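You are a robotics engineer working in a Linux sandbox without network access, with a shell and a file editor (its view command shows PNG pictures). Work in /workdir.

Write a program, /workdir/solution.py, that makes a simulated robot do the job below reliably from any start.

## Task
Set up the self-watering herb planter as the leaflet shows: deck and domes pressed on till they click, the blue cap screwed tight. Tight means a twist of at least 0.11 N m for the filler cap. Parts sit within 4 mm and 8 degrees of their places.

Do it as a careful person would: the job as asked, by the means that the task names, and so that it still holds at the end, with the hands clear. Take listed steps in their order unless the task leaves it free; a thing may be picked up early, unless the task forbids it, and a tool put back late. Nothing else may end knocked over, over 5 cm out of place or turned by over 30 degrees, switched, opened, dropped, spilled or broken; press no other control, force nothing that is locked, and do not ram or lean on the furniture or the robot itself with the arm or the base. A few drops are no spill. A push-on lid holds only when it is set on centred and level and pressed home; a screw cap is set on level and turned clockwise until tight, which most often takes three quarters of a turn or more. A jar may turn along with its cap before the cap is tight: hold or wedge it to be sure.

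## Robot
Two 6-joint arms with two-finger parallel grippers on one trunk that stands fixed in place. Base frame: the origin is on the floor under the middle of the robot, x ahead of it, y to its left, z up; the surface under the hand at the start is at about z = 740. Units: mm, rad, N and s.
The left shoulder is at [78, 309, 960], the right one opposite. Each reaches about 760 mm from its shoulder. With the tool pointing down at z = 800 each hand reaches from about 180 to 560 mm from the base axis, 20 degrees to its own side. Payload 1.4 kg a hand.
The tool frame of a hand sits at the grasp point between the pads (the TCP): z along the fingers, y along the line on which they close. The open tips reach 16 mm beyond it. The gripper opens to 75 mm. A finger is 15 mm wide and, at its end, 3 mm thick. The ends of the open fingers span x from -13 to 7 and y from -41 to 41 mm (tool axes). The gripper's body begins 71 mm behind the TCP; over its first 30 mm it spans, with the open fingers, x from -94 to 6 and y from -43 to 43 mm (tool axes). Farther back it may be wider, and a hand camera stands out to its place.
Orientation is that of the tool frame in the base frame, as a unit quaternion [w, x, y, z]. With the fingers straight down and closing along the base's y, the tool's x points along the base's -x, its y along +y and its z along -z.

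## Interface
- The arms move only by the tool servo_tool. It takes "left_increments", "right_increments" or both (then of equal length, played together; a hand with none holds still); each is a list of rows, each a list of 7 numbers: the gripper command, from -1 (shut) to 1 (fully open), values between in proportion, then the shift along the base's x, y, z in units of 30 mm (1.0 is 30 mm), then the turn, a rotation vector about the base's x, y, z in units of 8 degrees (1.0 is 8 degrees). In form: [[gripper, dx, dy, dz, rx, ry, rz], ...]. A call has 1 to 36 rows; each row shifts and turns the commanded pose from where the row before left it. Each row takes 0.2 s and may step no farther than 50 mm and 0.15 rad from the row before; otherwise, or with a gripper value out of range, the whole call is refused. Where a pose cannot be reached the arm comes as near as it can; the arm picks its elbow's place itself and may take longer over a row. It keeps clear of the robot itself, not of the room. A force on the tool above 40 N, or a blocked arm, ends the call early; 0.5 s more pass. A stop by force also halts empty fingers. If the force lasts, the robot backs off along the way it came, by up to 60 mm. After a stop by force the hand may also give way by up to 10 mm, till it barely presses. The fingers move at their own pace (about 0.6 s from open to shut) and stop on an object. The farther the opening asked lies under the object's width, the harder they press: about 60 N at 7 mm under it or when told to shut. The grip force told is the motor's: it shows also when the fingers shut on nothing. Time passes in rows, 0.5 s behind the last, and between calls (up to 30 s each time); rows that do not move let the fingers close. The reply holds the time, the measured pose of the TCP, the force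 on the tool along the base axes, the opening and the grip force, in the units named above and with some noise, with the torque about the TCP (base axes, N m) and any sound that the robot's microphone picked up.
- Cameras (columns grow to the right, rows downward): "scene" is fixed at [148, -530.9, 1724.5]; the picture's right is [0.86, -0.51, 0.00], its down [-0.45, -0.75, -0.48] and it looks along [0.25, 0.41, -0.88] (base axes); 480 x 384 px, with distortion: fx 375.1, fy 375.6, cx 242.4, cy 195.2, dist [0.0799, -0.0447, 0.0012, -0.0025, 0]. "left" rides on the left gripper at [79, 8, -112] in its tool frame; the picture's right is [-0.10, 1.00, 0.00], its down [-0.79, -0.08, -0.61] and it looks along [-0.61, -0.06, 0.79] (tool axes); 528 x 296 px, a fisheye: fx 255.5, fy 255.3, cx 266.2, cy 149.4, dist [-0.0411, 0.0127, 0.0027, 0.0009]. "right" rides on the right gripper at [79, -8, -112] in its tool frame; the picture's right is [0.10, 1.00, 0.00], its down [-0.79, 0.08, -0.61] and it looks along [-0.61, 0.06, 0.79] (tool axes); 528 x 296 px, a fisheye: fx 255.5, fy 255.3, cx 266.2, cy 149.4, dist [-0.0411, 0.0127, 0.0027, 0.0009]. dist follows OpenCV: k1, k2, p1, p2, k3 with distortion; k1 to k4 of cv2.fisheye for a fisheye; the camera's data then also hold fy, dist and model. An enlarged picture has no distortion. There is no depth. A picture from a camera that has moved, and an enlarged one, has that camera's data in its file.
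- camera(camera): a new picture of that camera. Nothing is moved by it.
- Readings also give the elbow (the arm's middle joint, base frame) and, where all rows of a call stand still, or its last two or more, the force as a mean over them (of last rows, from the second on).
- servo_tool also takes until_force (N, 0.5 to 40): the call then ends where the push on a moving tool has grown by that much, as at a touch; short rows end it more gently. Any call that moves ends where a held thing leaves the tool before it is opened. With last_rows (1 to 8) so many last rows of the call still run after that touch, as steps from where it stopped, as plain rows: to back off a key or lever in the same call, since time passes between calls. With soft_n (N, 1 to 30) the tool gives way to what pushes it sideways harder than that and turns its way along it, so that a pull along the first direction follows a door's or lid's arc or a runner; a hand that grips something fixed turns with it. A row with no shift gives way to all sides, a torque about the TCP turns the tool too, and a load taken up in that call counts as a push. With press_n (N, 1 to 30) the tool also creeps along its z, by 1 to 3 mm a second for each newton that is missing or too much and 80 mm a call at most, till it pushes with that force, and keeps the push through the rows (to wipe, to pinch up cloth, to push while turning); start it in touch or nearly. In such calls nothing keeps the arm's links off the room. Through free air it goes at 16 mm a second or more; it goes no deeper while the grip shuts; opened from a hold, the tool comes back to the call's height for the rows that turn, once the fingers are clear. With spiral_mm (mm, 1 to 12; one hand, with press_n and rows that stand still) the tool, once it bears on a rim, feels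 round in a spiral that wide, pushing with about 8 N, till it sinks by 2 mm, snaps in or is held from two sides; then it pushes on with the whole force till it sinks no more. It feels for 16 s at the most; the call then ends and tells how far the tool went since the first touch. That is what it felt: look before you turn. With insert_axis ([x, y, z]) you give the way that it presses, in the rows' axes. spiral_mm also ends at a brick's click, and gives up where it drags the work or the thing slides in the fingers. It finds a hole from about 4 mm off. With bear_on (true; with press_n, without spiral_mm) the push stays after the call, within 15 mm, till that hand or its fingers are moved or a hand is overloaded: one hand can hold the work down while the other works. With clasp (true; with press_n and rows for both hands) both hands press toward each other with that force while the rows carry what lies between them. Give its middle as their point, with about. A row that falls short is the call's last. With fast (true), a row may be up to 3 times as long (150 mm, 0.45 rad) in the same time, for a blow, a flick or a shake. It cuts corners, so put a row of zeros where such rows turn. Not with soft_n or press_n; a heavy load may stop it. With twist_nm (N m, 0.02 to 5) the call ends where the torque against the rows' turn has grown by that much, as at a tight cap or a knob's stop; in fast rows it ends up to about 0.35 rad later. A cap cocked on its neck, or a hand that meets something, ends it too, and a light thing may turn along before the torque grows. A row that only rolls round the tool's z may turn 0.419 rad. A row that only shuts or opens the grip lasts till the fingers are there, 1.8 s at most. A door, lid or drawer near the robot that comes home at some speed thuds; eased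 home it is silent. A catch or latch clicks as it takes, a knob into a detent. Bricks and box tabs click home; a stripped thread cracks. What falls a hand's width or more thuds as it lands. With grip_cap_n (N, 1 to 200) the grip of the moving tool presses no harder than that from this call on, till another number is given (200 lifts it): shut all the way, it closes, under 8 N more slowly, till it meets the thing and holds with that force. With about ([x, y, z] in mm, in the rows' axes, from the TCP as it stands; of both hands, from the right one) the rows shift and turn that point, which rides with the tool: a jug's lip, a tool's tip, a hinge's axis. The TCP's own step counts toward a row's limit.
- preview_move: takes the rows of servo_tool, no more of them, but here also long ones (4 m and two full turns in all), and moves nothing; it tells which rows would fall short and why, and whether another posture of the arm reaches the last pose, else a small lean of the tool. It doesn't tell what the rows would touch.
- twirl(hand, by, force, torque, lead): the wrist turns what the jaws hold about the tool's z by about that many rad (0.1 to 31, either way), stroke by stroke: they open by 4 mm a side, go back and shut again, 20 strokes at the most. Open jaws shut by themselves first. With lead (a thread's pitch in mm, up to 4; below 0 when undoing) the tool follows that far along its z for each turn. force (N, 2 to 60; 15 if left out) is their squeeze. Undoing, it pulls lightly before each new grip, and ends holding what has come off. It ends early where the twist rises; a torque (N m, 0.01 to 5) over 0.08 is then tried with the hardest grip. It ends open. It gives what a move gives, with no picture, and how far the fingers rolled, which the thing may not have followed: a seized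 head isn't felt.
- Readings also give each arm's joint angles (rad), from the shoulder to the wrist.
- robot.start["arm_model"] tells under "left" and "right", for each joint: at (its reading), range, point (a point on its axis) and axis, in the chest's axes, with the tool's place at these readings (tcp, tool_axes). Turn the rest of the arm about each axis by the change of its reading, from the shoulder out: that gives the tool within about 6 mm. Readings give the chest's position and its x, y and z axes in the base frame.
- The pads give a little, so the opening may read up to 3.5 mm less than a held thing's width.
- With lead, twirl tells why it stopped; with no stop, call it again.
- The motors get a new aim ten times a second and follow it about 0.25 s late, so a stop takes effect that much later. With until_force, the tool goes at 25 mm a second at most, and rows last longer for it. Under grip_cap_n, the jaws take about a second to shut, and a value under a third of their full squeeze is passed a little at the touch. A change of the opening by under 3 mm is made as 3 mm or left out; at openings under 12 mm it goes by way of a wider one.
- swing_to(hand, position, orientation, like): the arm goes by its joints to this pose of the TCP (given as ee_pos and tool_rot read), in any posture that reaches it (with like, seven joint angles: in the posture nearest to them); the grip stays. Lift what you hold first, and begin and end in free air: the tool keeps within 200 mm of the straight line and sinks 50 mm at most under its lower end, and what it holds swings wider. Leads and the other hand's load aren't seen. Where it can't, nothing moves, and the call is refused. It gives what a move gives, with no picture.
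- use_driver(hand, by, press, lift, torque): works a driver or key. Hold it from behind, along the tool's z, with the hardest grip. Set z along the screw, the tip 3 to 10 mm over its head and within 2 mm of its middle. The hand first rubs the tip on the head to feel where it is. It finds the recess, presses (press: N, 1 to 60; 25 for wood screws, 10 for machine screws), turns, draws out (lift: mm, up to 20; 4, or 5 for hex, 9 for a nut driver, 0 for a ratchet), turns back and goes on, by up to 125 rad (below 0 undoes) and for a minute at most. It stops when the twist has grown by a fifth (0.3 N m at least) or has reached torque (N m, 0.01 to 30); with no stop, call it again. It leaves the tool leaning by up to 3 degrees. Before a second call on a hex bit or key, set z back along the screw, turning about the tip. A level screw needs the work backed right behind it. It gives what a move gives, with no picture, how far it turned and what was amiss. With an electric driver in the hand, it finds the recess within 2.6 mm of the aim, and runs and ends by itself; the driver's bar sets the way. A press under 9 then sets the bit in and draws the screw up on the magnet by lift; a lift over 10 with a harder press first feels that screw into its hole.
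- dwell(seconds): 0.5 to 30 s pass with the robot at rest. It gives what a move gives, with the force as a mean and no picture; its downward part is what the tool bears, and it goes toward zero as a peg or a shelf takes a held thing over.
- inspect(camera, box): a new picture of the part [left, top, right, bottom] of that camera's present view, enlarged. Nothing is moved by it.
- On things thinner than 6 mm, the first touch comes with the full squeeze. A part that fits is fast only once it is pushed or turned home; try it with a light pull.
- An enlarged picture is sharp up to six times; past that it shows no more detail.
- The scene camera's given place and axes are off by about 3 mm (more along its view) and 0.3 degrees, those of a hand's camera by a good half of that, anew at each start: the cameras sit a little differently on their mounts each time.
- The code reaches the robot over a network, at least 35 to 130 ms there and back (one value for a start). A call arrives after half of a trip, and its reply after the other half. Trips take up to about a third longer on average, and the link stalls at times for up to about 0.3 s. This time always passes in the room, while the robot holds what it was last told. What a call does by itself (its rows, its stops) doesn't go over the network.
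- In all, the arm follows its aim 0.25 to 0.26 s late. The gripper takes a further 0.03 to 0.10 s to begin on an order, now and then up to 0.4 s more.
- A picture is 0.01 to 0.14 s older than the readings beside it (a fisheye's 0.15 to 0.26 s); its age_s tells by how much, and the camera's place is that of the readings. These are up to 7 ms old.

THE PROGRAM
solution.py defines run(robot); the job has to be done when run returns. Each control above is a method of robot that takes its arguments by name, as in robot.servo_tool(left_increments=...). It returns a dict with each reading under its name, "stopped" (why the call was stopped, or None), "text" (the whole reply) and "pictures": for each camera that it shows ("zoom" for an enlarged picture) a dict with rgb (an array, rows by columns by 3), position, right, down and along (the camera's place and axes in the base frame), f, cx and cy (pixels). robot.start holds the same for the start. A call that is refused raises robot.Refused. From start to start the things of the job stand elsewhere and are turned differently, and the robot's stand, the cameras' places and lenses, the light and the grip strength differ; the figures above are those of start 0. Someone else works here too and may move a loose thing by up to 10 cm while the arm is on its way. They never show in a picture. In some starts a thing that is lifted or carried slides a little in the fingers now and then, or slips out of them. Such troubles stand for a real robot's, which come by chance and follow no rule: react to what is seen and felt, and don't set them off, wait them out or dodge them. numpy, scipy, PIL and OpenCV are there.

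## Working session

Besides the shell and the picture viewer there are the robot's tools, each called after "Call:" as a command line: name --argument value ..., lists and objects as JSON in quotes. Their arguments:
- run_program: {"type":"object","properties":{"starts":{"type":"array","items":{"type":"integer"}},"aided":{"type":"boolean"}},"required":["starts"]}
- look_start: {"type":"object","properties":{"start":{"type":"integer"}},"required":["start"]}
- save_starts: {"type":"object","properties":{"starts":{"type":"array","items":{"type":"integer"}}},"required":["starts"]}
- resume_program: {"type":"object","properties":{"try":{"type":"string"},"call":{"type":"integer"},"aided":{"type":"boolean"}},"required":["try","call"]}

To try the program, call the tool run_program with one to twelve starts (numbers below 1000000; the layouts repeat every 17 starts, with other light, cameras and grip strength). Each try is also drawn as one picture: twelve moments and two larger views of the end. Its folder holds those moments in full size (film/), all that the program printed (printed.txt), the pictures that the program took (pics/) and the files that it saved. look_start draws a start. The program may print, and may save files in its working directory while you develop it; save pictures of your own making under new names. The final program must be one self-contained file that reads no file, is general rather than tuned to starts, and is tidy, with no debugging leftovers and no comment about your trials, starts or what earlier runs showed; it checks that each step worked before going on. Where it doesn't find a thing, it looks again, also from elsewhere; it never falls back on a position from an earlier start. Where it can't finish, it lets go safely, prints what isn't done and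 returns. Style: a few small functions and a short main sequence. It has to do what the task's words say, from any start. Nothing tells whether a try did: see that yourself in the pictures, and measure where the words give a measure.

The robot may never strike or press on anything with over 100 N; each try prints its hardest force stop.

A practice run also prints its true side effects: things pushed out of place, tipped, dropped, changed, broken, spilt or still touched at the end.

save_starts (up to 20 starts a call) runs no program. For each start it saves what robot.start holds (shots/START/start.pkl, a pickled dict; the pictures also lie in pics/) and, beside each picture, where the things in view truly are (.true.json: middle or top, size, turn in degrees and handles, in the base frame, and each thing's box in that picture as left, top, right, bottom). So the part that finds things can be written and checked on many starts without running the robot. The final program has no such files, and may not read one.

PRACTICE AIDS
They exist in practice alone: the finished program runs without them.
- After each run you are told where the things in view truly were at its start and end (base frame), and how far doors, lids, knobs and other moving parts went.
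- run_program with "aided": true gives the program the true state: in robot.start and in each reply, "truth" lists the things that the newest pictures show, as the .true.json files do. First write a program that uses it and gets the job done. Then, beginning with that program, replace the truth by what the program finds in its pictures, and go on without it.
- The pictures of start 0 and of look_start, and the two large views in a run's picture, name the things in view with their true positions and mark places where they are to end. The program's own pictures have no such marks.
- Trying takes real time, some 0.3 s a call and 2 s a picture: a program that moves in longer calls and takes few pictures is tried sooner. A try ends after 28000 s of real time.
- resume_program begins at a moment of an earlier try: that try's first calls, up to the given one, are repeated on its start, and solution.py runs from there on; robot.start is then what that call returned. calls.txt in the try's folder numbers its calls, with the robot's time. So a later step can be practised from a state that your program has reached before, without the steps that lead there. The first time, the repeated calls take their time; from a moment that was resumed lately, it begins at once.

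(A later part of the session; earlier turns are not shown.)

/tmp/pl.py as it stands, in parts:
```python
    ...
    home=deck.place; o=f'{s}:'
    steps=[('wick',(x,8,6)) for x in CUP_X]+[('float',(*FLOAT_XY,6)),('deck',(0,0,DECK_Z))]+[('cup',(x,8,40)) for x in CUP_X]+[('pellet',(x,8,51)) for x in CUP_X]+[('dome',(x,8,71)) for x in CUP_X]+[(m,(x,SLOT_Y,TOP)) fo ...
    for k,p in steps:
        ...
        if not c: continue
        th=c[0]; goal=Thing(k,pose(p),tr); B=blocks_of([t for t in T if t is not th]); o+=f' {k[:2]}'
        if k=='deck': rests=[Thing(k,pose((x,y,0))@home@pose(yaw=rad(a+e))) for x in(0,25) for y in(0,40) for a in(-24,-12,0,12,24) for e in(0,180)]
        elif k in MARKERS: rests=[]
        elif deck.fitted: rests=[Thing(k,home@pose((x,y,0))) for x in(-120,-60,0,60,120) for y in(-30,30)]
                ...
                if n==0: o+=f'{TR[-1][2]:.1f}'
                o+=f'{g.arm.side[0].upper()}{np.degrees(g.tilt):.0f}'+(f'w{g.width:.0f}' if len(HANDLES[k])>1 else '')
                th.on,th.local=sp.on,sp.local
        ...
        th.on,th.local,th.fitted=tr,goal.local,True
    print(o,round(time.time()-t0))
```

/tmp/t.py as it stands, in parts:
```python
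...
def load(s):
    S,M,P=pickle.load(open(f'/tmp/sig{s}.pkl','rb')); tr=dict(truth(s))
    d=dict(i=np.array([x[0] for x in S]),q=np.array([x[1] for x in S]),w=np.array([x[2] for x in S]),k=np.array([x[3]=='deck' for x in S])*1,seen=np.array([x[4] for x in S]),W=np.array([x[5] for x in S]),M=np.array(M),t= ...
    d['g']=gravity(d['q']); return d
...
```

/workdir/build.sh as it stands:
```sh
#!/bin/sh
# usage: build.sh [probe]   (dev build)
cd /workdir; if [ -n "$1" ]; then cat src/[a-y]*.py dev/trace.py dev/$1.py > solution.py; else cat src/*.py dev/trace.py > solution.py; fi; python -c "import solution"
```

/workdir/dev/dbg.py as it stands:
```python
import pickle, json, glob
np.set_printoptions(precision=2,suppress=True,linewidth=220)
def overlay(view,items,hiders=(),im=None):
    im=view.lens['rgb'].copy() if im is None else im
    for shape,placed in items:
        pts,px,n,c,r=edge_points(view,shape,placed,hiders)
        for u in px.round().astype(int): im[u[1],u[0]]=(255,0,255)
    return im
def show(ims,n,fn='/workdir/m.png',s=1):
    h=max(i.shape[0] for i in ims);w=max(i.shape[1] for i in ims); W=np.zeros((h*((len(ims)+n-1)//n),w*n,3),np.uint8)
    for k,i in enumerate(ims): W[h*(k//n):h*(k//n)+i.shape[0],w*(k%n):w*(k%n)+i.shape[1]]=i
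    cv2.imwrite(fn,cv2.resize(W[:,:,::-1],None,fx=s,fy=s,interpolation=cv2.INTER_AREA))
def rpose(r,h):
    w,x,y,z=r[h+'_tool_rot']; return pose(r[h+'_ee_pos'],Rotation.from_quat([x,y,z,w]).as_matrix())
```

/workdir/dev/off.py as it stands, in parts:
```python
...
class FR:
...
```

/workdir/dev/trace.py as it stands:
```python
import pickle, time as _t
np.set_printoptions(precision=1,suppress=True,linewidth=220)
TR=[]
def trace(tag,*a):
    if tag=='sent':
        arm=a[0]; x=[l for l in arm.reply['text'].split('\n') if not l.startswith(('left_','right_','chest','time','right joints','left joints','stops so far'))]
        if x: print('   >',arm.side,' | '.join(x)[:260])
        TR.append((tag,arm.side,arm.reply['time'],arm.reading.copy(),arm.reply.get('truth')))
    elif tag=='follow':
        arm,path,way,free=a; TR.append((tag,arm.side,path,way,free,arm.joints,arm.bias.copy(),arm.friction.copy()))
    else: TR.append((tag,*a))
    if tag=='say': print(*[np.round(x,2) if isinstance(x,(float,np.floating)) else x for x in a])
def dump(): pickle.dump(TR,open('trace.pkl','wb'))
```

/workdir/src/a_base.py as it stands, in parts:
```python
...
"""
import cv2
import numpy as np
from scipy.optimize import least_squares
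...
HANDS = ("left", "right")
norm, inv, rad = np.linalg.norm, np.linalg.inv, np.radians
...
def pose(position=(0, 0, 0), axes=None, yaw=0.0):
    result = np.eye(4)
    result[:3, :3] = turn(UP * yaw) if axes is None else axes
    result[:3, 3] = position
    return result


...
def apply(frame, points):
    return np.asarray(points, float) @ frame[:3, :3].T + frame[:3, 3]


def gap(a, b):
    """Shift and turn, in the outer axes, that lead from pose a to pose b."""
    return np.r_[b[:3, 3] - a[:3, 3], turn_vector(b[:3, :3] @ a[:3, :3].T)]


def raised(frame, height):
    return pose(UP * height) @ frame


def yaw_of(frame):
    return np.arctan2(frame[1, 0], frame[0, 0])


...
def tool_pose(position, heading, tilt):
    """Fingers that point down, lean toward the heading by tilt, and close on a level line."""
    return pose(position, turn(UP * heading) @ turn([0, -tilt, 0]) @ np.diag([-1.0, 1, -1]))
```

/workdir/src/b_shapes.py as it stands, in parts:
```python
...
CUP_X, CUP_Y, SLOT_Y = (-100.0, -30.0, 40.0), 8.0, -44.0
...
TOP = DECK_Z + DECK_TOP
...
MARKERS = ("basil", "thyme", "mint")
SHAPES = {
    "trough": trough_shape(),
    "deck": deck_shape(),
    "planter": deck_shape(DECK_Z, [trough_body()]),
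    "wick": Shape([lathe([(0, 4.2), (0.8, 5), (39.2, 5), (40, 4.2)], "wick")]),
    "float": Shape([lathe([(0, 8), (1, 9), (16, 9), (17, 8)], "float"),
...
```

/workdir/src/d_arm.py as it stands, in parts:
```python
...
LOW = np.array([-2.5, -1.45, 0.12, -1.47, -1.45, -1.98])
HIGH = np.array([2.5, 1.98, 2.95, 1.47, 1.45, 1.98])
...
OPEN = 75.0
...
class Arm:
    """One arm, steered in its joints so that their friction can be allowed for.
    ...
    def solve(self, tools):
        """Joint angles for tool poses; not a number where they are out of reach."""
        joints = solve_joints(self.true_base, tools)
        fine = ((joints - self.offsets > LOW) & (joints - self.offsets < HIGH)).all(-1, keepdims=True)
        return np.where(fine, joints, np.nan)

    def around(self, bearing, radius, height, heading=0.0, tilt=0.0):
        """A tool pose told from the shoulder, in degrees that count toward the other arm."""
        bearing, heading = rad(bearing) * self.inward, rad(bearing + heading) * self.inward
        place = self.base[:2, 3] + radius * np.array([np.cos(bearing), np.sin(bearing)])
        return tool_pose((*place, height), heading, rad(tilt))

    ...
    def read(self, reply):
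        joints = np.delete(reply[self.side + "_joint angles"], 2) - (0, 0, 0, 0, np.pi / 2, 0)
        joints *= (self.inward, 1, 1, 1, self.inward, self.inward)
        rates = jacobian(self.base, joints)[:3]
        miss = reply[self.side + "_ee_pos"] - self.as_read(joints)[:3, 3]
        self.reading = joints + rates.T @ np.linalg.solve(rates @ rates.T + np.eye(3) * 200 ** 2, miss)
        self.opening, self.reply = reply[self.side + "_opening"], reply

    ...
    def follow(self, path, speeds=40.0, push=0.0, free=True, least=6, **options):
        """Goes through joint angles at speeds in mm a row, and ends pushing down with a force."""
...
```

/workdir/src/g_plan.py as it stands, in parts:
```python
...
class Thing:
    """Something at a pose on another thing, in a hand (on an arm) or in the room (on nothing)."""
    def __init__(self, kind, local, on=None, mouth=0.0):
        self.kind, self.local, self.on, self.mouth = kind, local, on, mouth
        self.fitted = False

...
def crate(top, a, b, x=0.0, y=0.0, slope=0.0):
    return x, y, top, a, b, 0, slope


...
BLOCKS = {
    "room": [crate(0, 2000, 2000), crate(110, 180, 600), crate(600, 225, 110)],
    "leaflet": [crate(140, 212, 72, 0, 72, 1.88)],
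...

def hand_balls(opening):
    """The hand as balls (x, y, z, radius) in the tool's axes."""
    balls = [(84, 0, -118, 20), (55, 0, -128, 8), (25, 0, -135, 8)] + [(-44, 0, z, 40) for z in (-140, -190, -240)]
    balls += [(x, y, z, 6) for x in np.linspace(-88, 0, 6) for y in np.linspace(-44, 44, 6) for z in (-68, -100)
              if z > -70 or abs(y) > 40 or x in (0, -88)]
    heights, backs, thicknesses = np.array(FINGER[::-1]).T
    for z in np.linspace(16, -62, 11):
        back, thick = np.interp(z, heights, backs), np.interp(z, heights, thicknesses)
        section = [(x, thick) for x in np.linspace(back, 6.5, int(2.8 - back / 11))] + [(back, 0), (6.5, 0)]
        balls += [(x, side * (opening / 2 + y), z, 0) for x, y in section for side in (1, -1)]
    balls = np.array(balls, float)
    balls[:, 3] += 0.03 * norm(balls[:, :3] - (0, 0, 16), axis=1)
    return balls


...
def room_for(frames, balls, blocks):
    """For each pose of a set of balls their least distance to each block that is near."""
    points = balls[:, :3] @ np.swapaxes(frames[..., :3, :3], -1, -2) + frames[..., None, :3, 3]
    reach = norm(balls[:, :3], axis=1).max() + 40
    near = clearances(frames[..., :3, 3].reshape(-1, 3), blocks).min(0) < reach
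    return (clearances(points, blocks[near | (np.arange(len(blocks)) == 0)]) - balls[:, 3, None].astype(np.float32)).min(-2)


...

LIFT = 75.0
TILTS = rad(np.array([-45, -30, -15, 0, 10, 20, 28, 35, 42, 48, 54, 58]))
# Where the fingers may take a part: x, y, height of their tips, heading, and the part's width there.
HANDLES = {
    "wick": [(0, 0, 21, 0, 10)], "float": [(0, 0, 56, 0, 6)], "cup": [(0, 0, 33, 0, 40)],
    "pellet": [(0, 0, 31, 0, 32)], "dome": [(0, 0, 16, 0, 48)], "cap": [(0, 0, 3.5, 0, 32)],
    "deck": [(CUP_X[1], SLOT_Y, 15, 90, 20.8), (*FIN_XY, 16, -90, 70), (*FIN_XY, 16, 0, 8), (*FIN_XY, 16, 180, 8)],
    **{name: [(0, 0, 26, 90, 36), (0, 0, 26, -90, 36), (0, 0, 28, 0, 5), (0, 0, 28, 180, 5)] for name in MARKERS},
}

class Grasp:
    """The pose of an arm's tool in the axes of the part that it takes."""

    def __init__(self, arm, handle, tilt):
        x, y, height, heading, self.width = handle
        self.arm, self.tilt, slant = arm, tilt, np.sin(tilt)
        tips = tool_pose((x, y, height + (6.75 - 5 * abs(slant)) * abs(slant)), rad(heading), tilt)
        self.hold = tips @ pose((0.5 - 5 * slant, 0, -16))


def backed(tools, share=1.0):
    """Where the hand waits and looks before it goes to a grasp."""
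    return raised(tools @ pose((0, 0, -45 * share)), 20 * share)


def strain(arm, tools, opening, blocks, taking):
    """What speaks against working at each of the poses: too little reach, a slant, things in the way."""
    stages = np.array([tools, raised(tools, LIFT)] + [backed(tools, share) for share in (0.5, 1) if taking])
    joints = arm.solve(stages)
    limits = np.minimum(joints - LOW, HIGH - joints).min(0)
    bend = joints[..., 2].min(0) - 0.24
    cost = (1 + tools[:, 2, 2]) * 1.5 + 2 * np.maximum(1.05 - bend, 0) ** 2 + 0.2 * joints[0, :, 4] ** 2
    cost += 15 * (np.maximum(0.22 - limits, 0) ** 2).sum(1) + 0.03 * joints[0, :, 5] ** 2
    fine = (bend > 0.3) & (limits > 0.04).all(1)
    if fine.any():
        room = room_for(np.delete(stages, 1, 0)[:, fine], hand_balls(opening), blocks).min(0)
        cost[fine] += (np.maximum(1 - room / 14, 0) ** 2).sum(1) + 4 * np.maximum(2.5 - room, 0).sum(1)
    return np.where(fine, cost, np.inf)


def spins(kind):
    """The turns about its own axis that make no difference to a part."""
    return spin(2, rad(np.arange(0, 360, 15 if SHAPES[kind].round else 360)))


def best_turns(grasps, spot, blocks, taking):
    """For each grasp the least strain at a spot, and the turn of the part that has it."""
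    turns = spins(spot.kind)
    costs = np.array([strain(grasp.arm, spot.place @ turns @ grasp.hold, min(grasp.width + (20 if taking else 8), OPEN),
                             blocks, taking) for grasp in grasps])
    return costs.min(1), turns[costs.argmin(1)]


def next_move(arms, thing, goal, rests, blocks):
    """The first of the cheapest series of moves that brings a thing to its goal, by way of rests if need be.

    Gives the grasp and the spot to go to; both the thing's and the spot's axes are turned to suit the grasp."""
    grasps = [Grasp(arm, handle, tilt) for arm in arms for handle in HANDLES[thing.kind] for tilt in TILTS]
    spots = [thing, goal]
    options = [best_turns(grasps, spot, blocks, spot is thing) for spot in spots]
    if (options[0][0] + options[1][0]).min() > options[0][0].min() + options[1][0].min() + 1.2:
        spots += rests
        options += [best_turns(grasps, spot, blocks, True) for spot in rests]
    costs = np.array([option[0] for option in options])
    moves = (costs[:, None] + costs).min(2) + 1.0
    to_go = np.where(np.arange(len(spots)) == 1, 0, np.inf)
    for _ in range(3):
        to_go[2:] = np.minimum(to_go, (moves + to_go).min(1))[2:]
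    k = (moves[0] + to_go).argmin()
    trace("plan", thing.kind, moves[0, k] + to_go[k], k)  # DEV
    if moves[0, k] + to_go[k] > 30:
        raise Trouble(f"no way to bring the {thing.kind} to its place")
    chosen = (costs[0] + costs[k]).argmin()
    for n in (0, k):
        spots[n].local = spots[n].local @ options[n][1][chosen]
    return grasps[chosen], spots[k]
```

```bash
cd /workdir; cat > dev/p12.py <<'E'
import re
def run(robot):
    arms=[Arm(robot,s) for s in HANDS]; out=[]
    for a in arms: a.follow([a.solve(a.around(-35,290,1000))])
    a=arms[1]
    for y in(-380,-150,-30,70):
      for z in (770,820,870):
        for tilt in(-30,0,15,30,45):
          for h in(-60,0,45,90,135):
            xs=np.arange(460,120,-5.); T=np.array([tool_pose((x,y,z),rad(h),rad(tilt)) for x in xs]); q=a.solve(T)
            ok=np.isfinite(q).all(1)&(q[:,2]>.9)
            if ok.sum()<8: continue
            T=T[ok]; mid=a.around(20,380,950)
            rows=[[1,*(gap(x,y_)/np.repeat([30,rad(8)],3)).tolist()] for x,y_ in((a.aim,mid),(mid,T[0]),(T[0],T[-1]))]
            t=robot.preview_move(right_increments=rows)['text']
            out.append((T[0],T[-1],t))
    pickle.dump(out,open('prev.pkl','wb'))
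E
./build.sh p12
```

```text
(no output)
```

Call:
run_program --starts '[0]'

```text
start 0: the program ran to its end; ended at 18 s after 268 calls; force stops 0; side effects: none; picture: runs/012_start0/film.png
truly, at the start (base frame, mm): planter trough middle [543.0, 39.0, 772.0], turned -106.0 degrees; clay wick middle [308.0, -324.0, 760.0], turned 63.0 degrees; plant cup middle [409.0, 415.0, 761.0], turned 84.0 degrees; peat pellet middle [530.0, 359.0, 763.0], turned 117.0 degrees; basil marker middle [543.0, -365.0, 770.0], turned -90.0 degrees; clay wick middle [472.0, -254.0, 760.0], turned -119.0 degrees; plant cup middle [357.0, 317.0, 761.0], turned -156.0 degrees; peat pellet middle [639.0, 270.0, 763.0], turned -61.0 degrees; thyme marker middle [544.0, -225.0, 770.0], turned -90.0 degrees; clay wick middle [662.0, -257.0, 760.0], turned -66.0 degrees; plant cup middle [477.0, 551.0, 761.0], turned 159.0 degrees; peat pellet middle [549.0, 273.0, 763.0], turned -149.0 degrees; mint marker middle [543.0, -295.0, 770.0], turned -90.0 degrees; level float middle [593.0, -240.0, 781.0], turned -116.0 degrees; planter deck middle [348.0, 63.0, 757.0], turned -92.0 degrees; seed dome middle [394.0, 535.0, 762.0], turned 18.0 degrees
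truly, at the end (base frame, mm): planter trough middle [543.0, 39.0, 772.0], turned -106.0 degrees; clay wick middle [308.0, -324.0, 760.0], turned 63.0 degrees; plant cup middle [409.0, 415.0, 761.0], turned 84.0 degrees; peat pellet middle [530.0, 359.0, 763.0], turned 117.0 degrees; basil marker middle [543.0, -365.0, 770.0], turned -90.0 degrees; clay wick middle [472.0, -254.0, 760.0], turned -119.0 degrees; plant cup middle [357.0, 317.0, 761.0], turned -156.0 degrees; peat pellet middle [639.0, 270.0, 763.0], turned -61.0 degrees; thyme marker middle [544.0, -225.0, 770.0], turned -90.0 degrees; clay wick middle [662.0, -257.0, 760.0], turned -66.0 degrees; plant cup middle [477.0, 551.0, 761.0], turned 159.0 degrees; peat pellet middle [549.0, 273.0, 763.0], turned -149.0 degrees; mint marker middle [543.0, -295.0, 770.0], turned -90.0 degrees; level float middle [593.0, -240.0, 781.0], turned -116.0 degrees; planter deck middle [348.0, 63.0, 757.0], turned -92.0 degrees; seed dome middle [394.0, 535.0, 762.0], turned 18.0 degrees
```

```bash
cd /workdir; cat > /tmp/k.py <<'E'
exec(open('/workdir/dev/off.py').read())
np.set_printoptions(precision=0)
O=pickle.load(open('runs/012_start0/prev.pkl','rb')); a=Arm(FR,'right'); free=[]; lim=[]
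for A,B,t in O:
    m=re.search(r"row 3: the arm would meet the robot's body; short by ([\d.]+)",t)
    if 'row 2:' in t: continue
    if m: T=pose((float(m[1]),0,0))@B; lim.append(T)
    else: free.append(B)
print(len(lim),len(free))
last=None
for T in lim:
    tilt=np.degrees(np.arccos(-T[2,2])); h=np.degrees(np.arctan2(-T[0,1],T[1,1])); cam=apply(T,(79,0,-112))
    if abs(T[1,3]+30)<1 or abs(T[1,3]+380)<1: print(T[:3,3],int(round(np.degrees(np.arcsin(-T[2,0])))),int(round(h)),cam,end=' | ')
pickle.dump((lim,free),open('/tmp/lim.pkl','wb'))
E
python /tmp/k.py
```

```text
230 31
[ 207. -380.  770.] -30 -60 [ 201. -369.  906.] | [ 157. -380.  770.] -30 0 [ 145. -380.  906.] | [ 193. -380.  770.] -30 45 [ 184. -389.  906.] | [ 229. -380.  770.] -30 90 [ 229. -392.  906.] | [ 219. -380.  770.] 0 -60 [ 180. -312.  882.] | [ 182. -380.  770.] 0 0 [ 103. -380.  882.] | [ 211. -380.  770.] 0 45 [ 155. -436.  882.] | [ 229. -380.  770.] 0 90 [ 229. -459.  882.] | [ 241. -380.  770.] 15 -60 [ 188. -289.  858.] | [ 284. -380.  770.] 15 0 [ 179. -380.  858.] | [ 222. -380.  770.] 15 45 [ 148. -454.  858.] | [ 257. -380.  770.] 30 -60 [ 195. -272.  827.] | [ 312. -380.  770.] 30 0 [ 188. -380.  827.] | [ 234. -380.  770.] 30 45 [ 146. -468.  827.] | [ 321. -380.  770.] 45 0 [ 186. -380.  793.] | [ 241. -380.  770.] 45 45 [ 146. -476.  793.] | [ 207. -380.  820.] -30 -60 [ 201. -369.  956.] | [ 176. -380.  820.] -30 0 [ 164. -380.  956.] | [ 201. -380.  820.] -30 45 [ 192. -389.  956.] | [ 228. -380.  820.] -30 90 [ 228. -392.  956.] | [ 215. -380.  820.] 0 -60 [ 176. -312.  932.] | [ 171. -380.  820.] 0 0 [  92. -380.  932.] | [ 206. -380.  820.] 0 45 [ 150. -436.  932.] | [ 221. -380.  820.] 0 90 [ 221. -459.  932.] | [ 221. -380.  820.] 15 -60 [ 168. -289.  908.] | [ 179. -380.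  820.] 15 0 [  74. -380.  908.] | [ 213. -380.  820.] 15 45 [ 139. -454.  908.] | [ 228. -380.  820.] 30 -60 [ 166. -272.  877.] | [ 240. -380.  820.] 30 0 [ 116. -380.  877.] | [ 224. -380.  820.] 30 45 [ 136. -468.  877.] | [ 261. -380.  820.] 45 -60 [ 193. -263.  843.] | [ 322. -380.  820.] 45 0 [ 187. -380.  843.] | [ 238. -380.  820.] 45 45 [ 142. -476.  843.] | [ 204. -380.  870.] -30 -60 [ 198. -369. 1006.] | [ 171. -380.  870.] -30 0 [ 159. -380. 1006.] | [ 196. -380.  870.] -30 45 [ 187. -389. 1006.] | [ 205. -380.  870.] -30 90 [ 205. -392. 1006.] | [ 202. -380.  870.] 0 -60 [ 162. -312.  982.] | [ 170. -380.  870.] 0 0 [  91. -380.  982.] | [ 197. -380.  870.] 0 45 [ 141. -436.  982.] | [ 205. -380.  870.] 0 90 [ 205. -459.  982.] | [ 201. -380.  870.] 15 -60 [ 148. -289.  958.] | [ 166. -380.  870.] 15 0 [  61. -380.  958.] | [ 194. -380.  870.] 15 45 [ 120. -454.  958.] | [ 199. -380.  870.] 30 -60 [ 137. -272.  927.] | [ 162. -380.  870.] 30 0 [  38. -380.  927.] | [ 192. -380.  870.] 30 45 [ 104. -468.  927.] | [ 196. -380.  870.] 45 -60 [ 128. -263.  893.] | [ 240. -380.  870.] 45 0 [ 105. -380.  893.] | [207. -30. 770.] -30 -60 [201. -19. 906.] | [158. -30. 770.] -30 0 [146. -30. 906.] | [195. -30. 770.] -30 45 [186. -39. 906.] | [226. -30. 770.] -30 90 [226. -42. 906.] | [281. -30. 770.] -30 135 [290. -39. 906.] | [221. -30. 770.] 0 -60 [182.  38. 882.] | [170. -30. 770.] 0 0 [ 91. -30. 882.] | [211. -30. 770.] 0 45 [155. -86. 882.] | [228. -30. 770.] 0 90 [ 228. -109.  882.] | [275. -30. 770.] 0 135 [331. -86. 882.] | [285. -30. 770.] 15 0 [180. -30. 858.] | [249. -30. 770.] 15 45 [ 175. -104.  858.] | [228. -30. 770.] 15 90 [ 228. -135.  858.] | [262. -30. 770.] 15 135 [ 336. -104.  858.] | [314. -30. 770.] 30 0 [190. -30. 827.] | [268. -30. 770.] 30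 45 [ 180. -118.  827.] | [228. -30. 770.] 30 90 [ 228. -154.  827.] | [240. -30. 770.] 30 135 [ 328. -118.  827.] | [321. -30. 770.] 45 0 [186. -30. 793.] | [276. -30. 770.] 45 45 [ 180. -125.  793.] | [228. -30. 770.] 45 90 [ 228. -165.  793.] | [220. -30. 770.] 45 135 [ 316. -126.  793.] | [205. -30. 820.] -30 -60 [199. -19. 956.] | [178. -30. 820.] -30 0 [166. -30. 956.] | [205. -30. 820.] -30 45 [196. -39. 956.] | [226. -30. 820.] -30 90 [226. -42. 956.] | [290. -30. 820.] -30 135 [299. -39. 956.] | [171. -30. 820.] 0 0 [ 92. -30. 932.] | [205. -30. 820.] 0 45 [149. -86. 932.] | [221. -30. 820.] 0 90 [ 221. -109.  932.] | [242. -30. 820.] 0 135 [298. -86. 932.] | [179. -30. 820.] 15 0 [ 74. -30. 908.] | [213. -30. 820.] 15 45 [ 139. -104.  908.] | [222. -30. 820.] 15 90 [ 222. -135.  908.] | [224. -30. 820.] 15 135 [ 298. -104.  908.] | [191. -30. 820.] 30 0 [ 67. -30. 877.] | [223. -30. 820.] 30 45 [ 135. -118.  877.] | [224. -30. 820.] 30 90 [ 224. -154.  877.] | [213. -30. 820.] 30 135 [ 301. -118.  877.] | [322. -30. 820.] 45 0 [187. -30. 843.] | [276. -30. 820.] 45 45 [ 180. -125.  843.] | [228. -30. 820.] 45 90 [ 228. -165.  843.] | [205. -30. 820.] 45 135 [ 300. -126.  843.] | [203. -30. 870.] -30 -60 [ 197.  -19. 1006.] | [173. -30. 870.] -30 0 [ 161.  -30. 1006.] | [194. -30. 870.] -30 135 [ 203.  -39. 1006.] | [170. -30. 870.] 0 0 [ 91. -30. 982.] | [197. -30. 870.] 0 45 [141. -86. 982.] | [207. -30. 870.] 0 90 [ 207. -109.  982.] | [197. -30. 870.] 0 135 [253. -86. 982.] | [166. -30. 870.] 15 0 [ 61. -30. 958.] | [193. -30. 870.] 15 45 [ 119. -104.  958.] | [205. -30. 870.] 15 90 [ 205. -135.  958.] | [198. -30. 870.] 15 135 [ 272. -104.  958.] | [163. -30. 870.] 30 0 [ 39. -30. 927.] | [191. -30. 870.] 30 45 [ 103. -118.  927.] | [205. -30. 870.] 30 90 [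 205. -154.  927.] | [196. -30. 870.] 30 135 [ 284. -118.  927.] | [160. -30. 870.] 45 0 [ 25. -30. 893.] | [188. -30. 870.] 45 45 [  92. -125.  893.] | [205. -30. 870.] 45 90 [ 205. -165.  893.] | [197. -30. 870.] 45 135 [ 292. -126.  893.] | 
```

```bash
cd /workdir; python - <<'E'
s=open('src/g_plan.py').read()
s=s.replace("crate(110, 180, 600), crate(600, 225, 110)]","crate(120, 166, 600), crate(600, 100, 80)]")
s=s.replace("LIFT = 75.0\n","LIFT = 18.0\n")
s=s.replace("def strain(arm, tools, opening, blocks, taking):","def strain(arm, tools, mouth, opening, blocks):")
s=s.replace("stages = np.array([tools, raised(tools, LIFT)] + [backed(tools, share) for share in (0.5, 1) if taking])","stages = np.array([tools, raised(tools, mouth + LIFT), *(backed(raised(tools, mouth), share) for share in (0.5, 1))])")
s=s.replace('''    costs = np.array([strain(grasp.arm, spot.place @ turns @ grasp.hold, min(grasp.width + (20 if taking else 8), OPEN),
                             blocks, taking) for grasp in grasps])''','''    costs = np.array([strain(grasp.arm, spot.place @ turns @ grasp.hold, spot.mouth,
                             min(grasp.width + (20 if taking else 8), OPEN), blocks) for grasp in grasps])''')
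s=s.replace("room_for(np.delete(stages, 1, 0)[:, fine]","room_for(np.delete(stages, 1, 0)[:, fine]")
open('src/g_plan.py','w').write(s)
s=open('/tmp/pl.py').read()
s=s.replace("(x,8,51)","(x,8,56)").replace("goal=Thing(k,pose(p),tr)","goal=Thing(k,pose(p),tr,dict(wick=14,float=22,deck=23,cup=28,pellet=27,dome=19).get(k,14))")
s=s.replace("elif k in MARKERS: rests=[]","elif k in MARKERS: rests=[Thing(k,pose((x,SLOT_Y,TOP),yaw=e),tr,14) for m,x in zip(MARKERS,CUP_X) for e in(0,np.pi) if not(m in d and d[m].fitted)]")
s=s.replace("[(m,(x,SLOT_Y,TOP)) for m,x in zip(MARKERS,CUP_X)]","[(m,(x,SLOT_Y,TOP)) for m,x in zip(MARKERS,CUP_X)][::-1 if yaw_of(tr.place)>0 else 1]")
open('/tmp/pl.py','w').write(s)
E
export OMP_NUM_THREADS=1; python /tmp/pl.py 9 10 11 12 13 14 15 16 >/tmp/o1 & python /tmp/pl.py 0 1 2 3 4 5 6 7 8; wait; cat /tmp/o1
```

```text
0: wi2.7R0L28 wi2.3R35 wi2.0R35 fl1.4R28 de2.3L0w21L20w21 cu1.9L28 cu2.0L28 cu2.1L35 pe2.0L28 pe2.1L35 pe2.2L35 do1.6L28 ba3.1R35w36L28w36 th2.4R42w5 mi1.8R35w36 4
1: wi2.6R10L20 wi2.0R35 wiFAIL[ 766. -260.] fl1.2R20 de2.0L10w21 cu1.9L28 cu1.9L28 cu2.1L35 pe1.9L28 pe2.0L28 pe2.2L35 do1.5L20 ba2.7R54w36 th1.9R42w36 mi1.4R28w36 3
2: wi2.1R35 wi2.7R10L20 wi2.0L35 fl1.4L28 de1.5L-15w8 cu2.0L28 cu2.4L42 cu1.7L20 pe2.1L28 pe2.0L28 pe2.5L42 do1.7L28 miFAIL[ 559. -155.] thFAIL[552. -86.] baFAIL[ 567. -225.] 3
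3: wi1.5R20 wi1.9R28 wi1.6L28 fl2.1L48 de3.6L0w21L-15w8 cu2.3L35 cu1.9L28 cu2.0L28 pe2.3L35 pe3.4L58 pe2.0L28 do1.9L35 mi6.4R-30w5L48w36 thFAIL[ 555. -213.] ba2.6R-30w5 3
4: wi1.5R20 wi1.7R28 wi1.5L20 fl1.7L35 de1.8L-15w8 cu2.2R35 cu1.9L28 cu1.8L20 pe2.2L35 pe2.0L28 pe2.6L48 do1.8L35 miFAIL[ 504. -240.] thFAIL[ 506. -170.] ba2.4R-30w5 2
5: wi3.6R48 wi2.2L42 wi1.8R35 fl1.2R20 de2.6L0w21L28w21 cu2.1L35 cu2.3L35 cu2.5L42 pe2.2L35 pe2.4L42 pe2.6L42 do1.8L35 ba2.9R58w36 th2.9R35w36 mi1.5R28w36 5
6: wi2.6L42 wi1.6L28 wi1.9R35 fl1.4R28 de2.3L0w21L20w21 cu2.1L35 cu2.0L28 cu2.1L35 pe2.0L28 pe2.1L28 pe2.2L35 do1.6L28 ba3.1R35w36L28w36 th2.3R48w36 mi1.7R35w36 3
7: wi1.7L28 wi2.0R35 wi1.7R28 fl1.2R20 de2.5L0w21L28w21 cu2.1L35 cu2.1L35 cu2.2L35 pe2.1L35 pe2.2L35 pe2.4L35 do1.8L35 ba3.5R42w36L28w36 th2.3R48w36 mi1.9R42w36 3
8: wi1.9R35 wi1.7R28 wi2.7R48 fl1.2R20 de2.5L0w21R20w21 cu1.9L28 cu2.1L35 cu2.6L42 pe2.0L28 pe2.2L35 pe2.6L42 do2.0L42 ba1.6R35w36 th1.4R28w36 mi1.2R20w36 3
9: wi2.0R35 wi1.7R28 wi1.5R20 fl1.1R10 de2.5R0w21R20w21 cu1.9L28 cu3.7L58 cu2.4L42 pe2.3L35 pe2.6L35 pe2.5L42 do2.6L48 ba1.7R35w36 th1.4R28w36 mi1.2R20w36 2
10: wi2.5R0L20 wi2.1R35 wi1.7R28 fl1.2R20 de4.5L0w8L20w21 cu1.7L20 cu1.9L28 cu2.0L28 peFAIL[627.  10.] pe3.6L28 pe2.1L28 do1.7L28 ba2.7R54w36 th2.2R35w36 mi1.5R28w36 3
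11: wi2.5R0L20 wi1.5L20 wi2.6R28 fl1.2R20 de1.5L10w21 cu3.1L54 cu1.9L28 cu2.0L28 pe1.8L20 pe1.9L28 pe2.1L28 do1.4L20 ba2.8R58w36 th1.9R42w36 mi1.6R28w36 3
12: wi2.6R20L10 wi1.9L35 wi1.8R28 fl1.2R20 de1.3L10w21 cu1.7L20 cu2.1L35 cu1.9L28 pe1.8L20 pe1.8L20 pe1.9L28 do1.4L20 ba2.8R35w36L20w36 th2.4R35w36 mi1.6R35w36 3
13: wi2.8R42 wi1.9R35 wi2.3R35 fl1.2R20 de1.5L10w21 cu1.7L20 cu1.9L28 cu2.0L28 pe1.8L20 pe2.9L48 pe2.2L35 do1.4L20 ba2.5R48w5 th1.8R35w36 mi1.4R28w36 2
14: wi2.4R35 wi1.7R28 wi1.7R28 fl1.2R20 de1.4R20w21 cu2.0L28 cu2.3L42 cu2.8L48 pe2.1L28 pe2.4L42 pe3.0L48 do1.7L28 ba1.5R28w36 th1.4R28w36 mi1.2R20w36 2
15: wi1.7R28 wi2.0R35 wi1.5R20 fl1.0R10 de2.0R10w21 cu1.9L28 cu2.1L35 cu2.5L42 pe2.0L28 pe22.3R35 pe2.5R35 do1.6L28 ba1.5R28w36 th1.2R20w36 mi1.2R20w36 2
16: wi2.7R42 wi1.8R35 wi1.7R28 fl1.2R20 de2.4L20w21 cu1.9L28 cu2.1L35 cu2.4L42 pe2.0L28 pe2.2L35 pe3.4L58 do1.6L28 ba2.0R42w36 th1.5R28w36 mi1.3R20w36 2
```

```bash
cd /workdir; python - <<'E'
s=open('src/g_plan.py').read()
s=s.replace("balls = [(84, 0, -118, 20), (55, 0, -128, 8), (25, 0, -135, 8)] +","balls = [(86, -9, -121, 13), (86, 9, -121, 13), (55, 0, -130, 6), (25, 0, -135, 6)]\n    balls +=")
s=s.replace('''    "wick": [(0, 0, 21, 0, 10)], "float": [(0, 0, 56, 0, 6)], "cup": [(0, 0, 33, 0, 40)],
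    "pellet": [(0, 0, 31, 0, 32)], "dome": [(0, 0, 16, 0, 48)], "cap": [(0, 0, 3.5, 0, 32)],
''','''    "wick": [(0, 0, 21, 0, 10), (0, 0, 29, 0, 10)], "float": [(0, 0, 56, 0, 6)], "cup": [(0, 0, 33, 0, 40)],
    "pellet": [(0, 0, 31, 0, 32), (0, 0, 38, 0, 32)], "dome": [(0, 0, 16, 0, 48), (0, 0, 26, 0, 48)],
    "cap": [(0, 0, 3.5, 0, 32), (0, 0, 8, 0, 32)],
''')
s=s.replace("15 if SHAPES[kind].round","10 if SHAPES[kind].round").replace("42, 48, 54, 58]","41, 47, 52, 57, 62]")
s=s.replace("    moves = (costs[:, None] + costs).min(2) + 1.0\n","    moves = (costs[:, None] + costs).min(2) + 1.0\n")
s=s.replace('''        self.arm, self.tilt, slant = arm, tilt, np.sin(tilt)
''','''        self.arm, self.tilt, slant = arm, tilt, np.sin(tilt)
        self.risk = 0.3 * (height > HANDLES[kind][0][2] + 3)
''').replace("def __init__(self, arm, handle, tilt):","def __init__(self, arm, kind, handle, tilt):").replace("Grasp(arm, handle, tilt)","Grasp(arm, thing.kind, handle, tilt)")
s=s.replace("min(grasp.width + (20 if taking else 8), OPEN), blocks) for","min(grasp.width + (20 if taking else 8), OPEN), blocks) + grasp.risk for")
open('src/g_plan.py','w').write(s)
s=open('/tmp/pl.py').read()
s=s.replace("if len(HANDLES[k])>1 else ''","if not SHAPES[k].round else 'h'*(g.risk>0)").replace("print(o,","print(re.sub(r' ..[12]\\.\\d\\S*','',o),")
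open('/tmp/pl.py','w').write(s)
E
export OMP_NUM_THREADS=1; python /tmp/pl.py 9 10 11 12 13 14 15 16 >/tmp/o1 & python /tmp/pl.py 0 1 2 3 4 5 6 7 8; wait; cat /tmp/o1
```

```text
0: ba3.1R35w36L28w36 9
1: wi21.1R57h 8
2: miFAIL[ 559. -155.] thFAIL[552. -86.] baFAIL[ 567. -225.] 8
3: de3.6L0w21L-15w8 pe3.4L57 mi6.4R-30w5L47w36 thFAIL[ 555. -213.] 6
4: miFAIL[ 504. -240.] thFAIL[ 506. -170.] 6
5: wi3.1R47h 7
6: ba3.1R35w36L28w36 6
7: ba3.5R41w36L28w36 4
8: 6
9: cu3.9L52 5
10: de4.5L0w8L20w21 pe28.6R41hL20 pe3.1L28h 16
11: cu3.0L57 9
12: 9
13: pe3.0L52 5
14: pe3.0L47 9
15: pe3.2R35h 4
16: pe3.4L57 3
```

```bash
cd /workdir; python - <<'E'
s=open('src/g_plan.py').read()
a=s.index("class Grasp:"); b=s.index("def spins(")
s=s[:a]+'''class Grasp:
    """The pose of an arm's tool in the axes of the part that it takes."""

    def __init__(self, arm, kind, handle, tilt):
        x, y, height, heading, self.width = handle
        self.arm, self.tilt, slant = arm, tilt, np.sin(tilt)
        self.short = height > HANDLES[kind][0][2] + 3
        tips = tool_pose((x, y, height + (6.75 - 5 * abs(slant)) * abs(slant)), rad(heading), tilt)
        self.hold = tips @ pose((0.5 - 5 * slant, 0, -16))

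    def backed(self, tools, share=1.0):
        """Where the hand waits and looks before it goes to the tool poses; steeply above them where room is short."""
        back, up = (5, 35) if self.short else (40, 20)
        return raised(tools @ pose((0, 0, -back * share)), up * share)

    def strain(self, places, mouth, spare, blocks):
        """What speaks against the grasp with the part at each of the places: reach, slant, things in the way."""
        tools = places @ self.hold
        stages = np.array([raised(tools, mouth + LIFT), tools, *(self.backed(raised(tools, mouth), u) for u in (0.5, 1))])
        joints = self.arm.solve(stages)
        limits = np.minimum(joints - LOW, HIGH - joints).min(0)
        bend = joints[..., 2].min(0) - 0.24
        cost = 1.5 * (1 - np.cos(self.tilt)) + 0.3 * self.short + 2 * np.maximum(1.05 - bend, 0) ** 2
        cost += 15 * (np.maximum(0.22 - limits, 0) ** 2).sum(1) + joints[1, :, 4:] ** 2 @ (0.2, 0.03)
        fine = (bend > 0.3) & (limits > 0.04).all(1)
        if fine.any():
            room = room_for(stages[1:, fine], hand_balls(min(self.width + spare, OPEN)), blocks).min(0)
            cost[fine] += (np.maximum(1 - room / 14, 0) ** 2).sum(1) + 4 * np.maximum(2 - room, 0).sum(1)
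        return np.where(fine, cost, np.inf)


'''+s[b:]
a=s.index("    costs = np.array([strain("); b=s.index("    return costs.min(1), turns")
s=s[:a]+"    costs = np.array([grasp.strain(spot.place @ turns, spot.mouth, 20 if taking else 8, blocks) for grasp in grasps])\n"+s[b:]
s=s.replace("def hand_balls(opening):","@cache\ndef hand_balls(opening):")
open('src/g_plan.py','w').write(s)
s=open('src/a_base.py').read()
s=s.replace("import cv2\n","from functools import cache\n\nimport cv2\n")
open('src/a_base.py','w').write(s)
s=open('/tmp/pl.py').read()
s=s.replace("(g.risk>0)","g.short")
open('/tmp/pl.py','w').write(s)
E
export OMP_NUM_THREADS=1; python /tmp/pl.py 1 10 15; python --version
```

```text
1: wi4.1R57h 8
10: de3.4L0w8L20w21 pe26.6R41hL20 pe3.3L28 15
15: pe3.2R35h 4
Python 3.13.15
```

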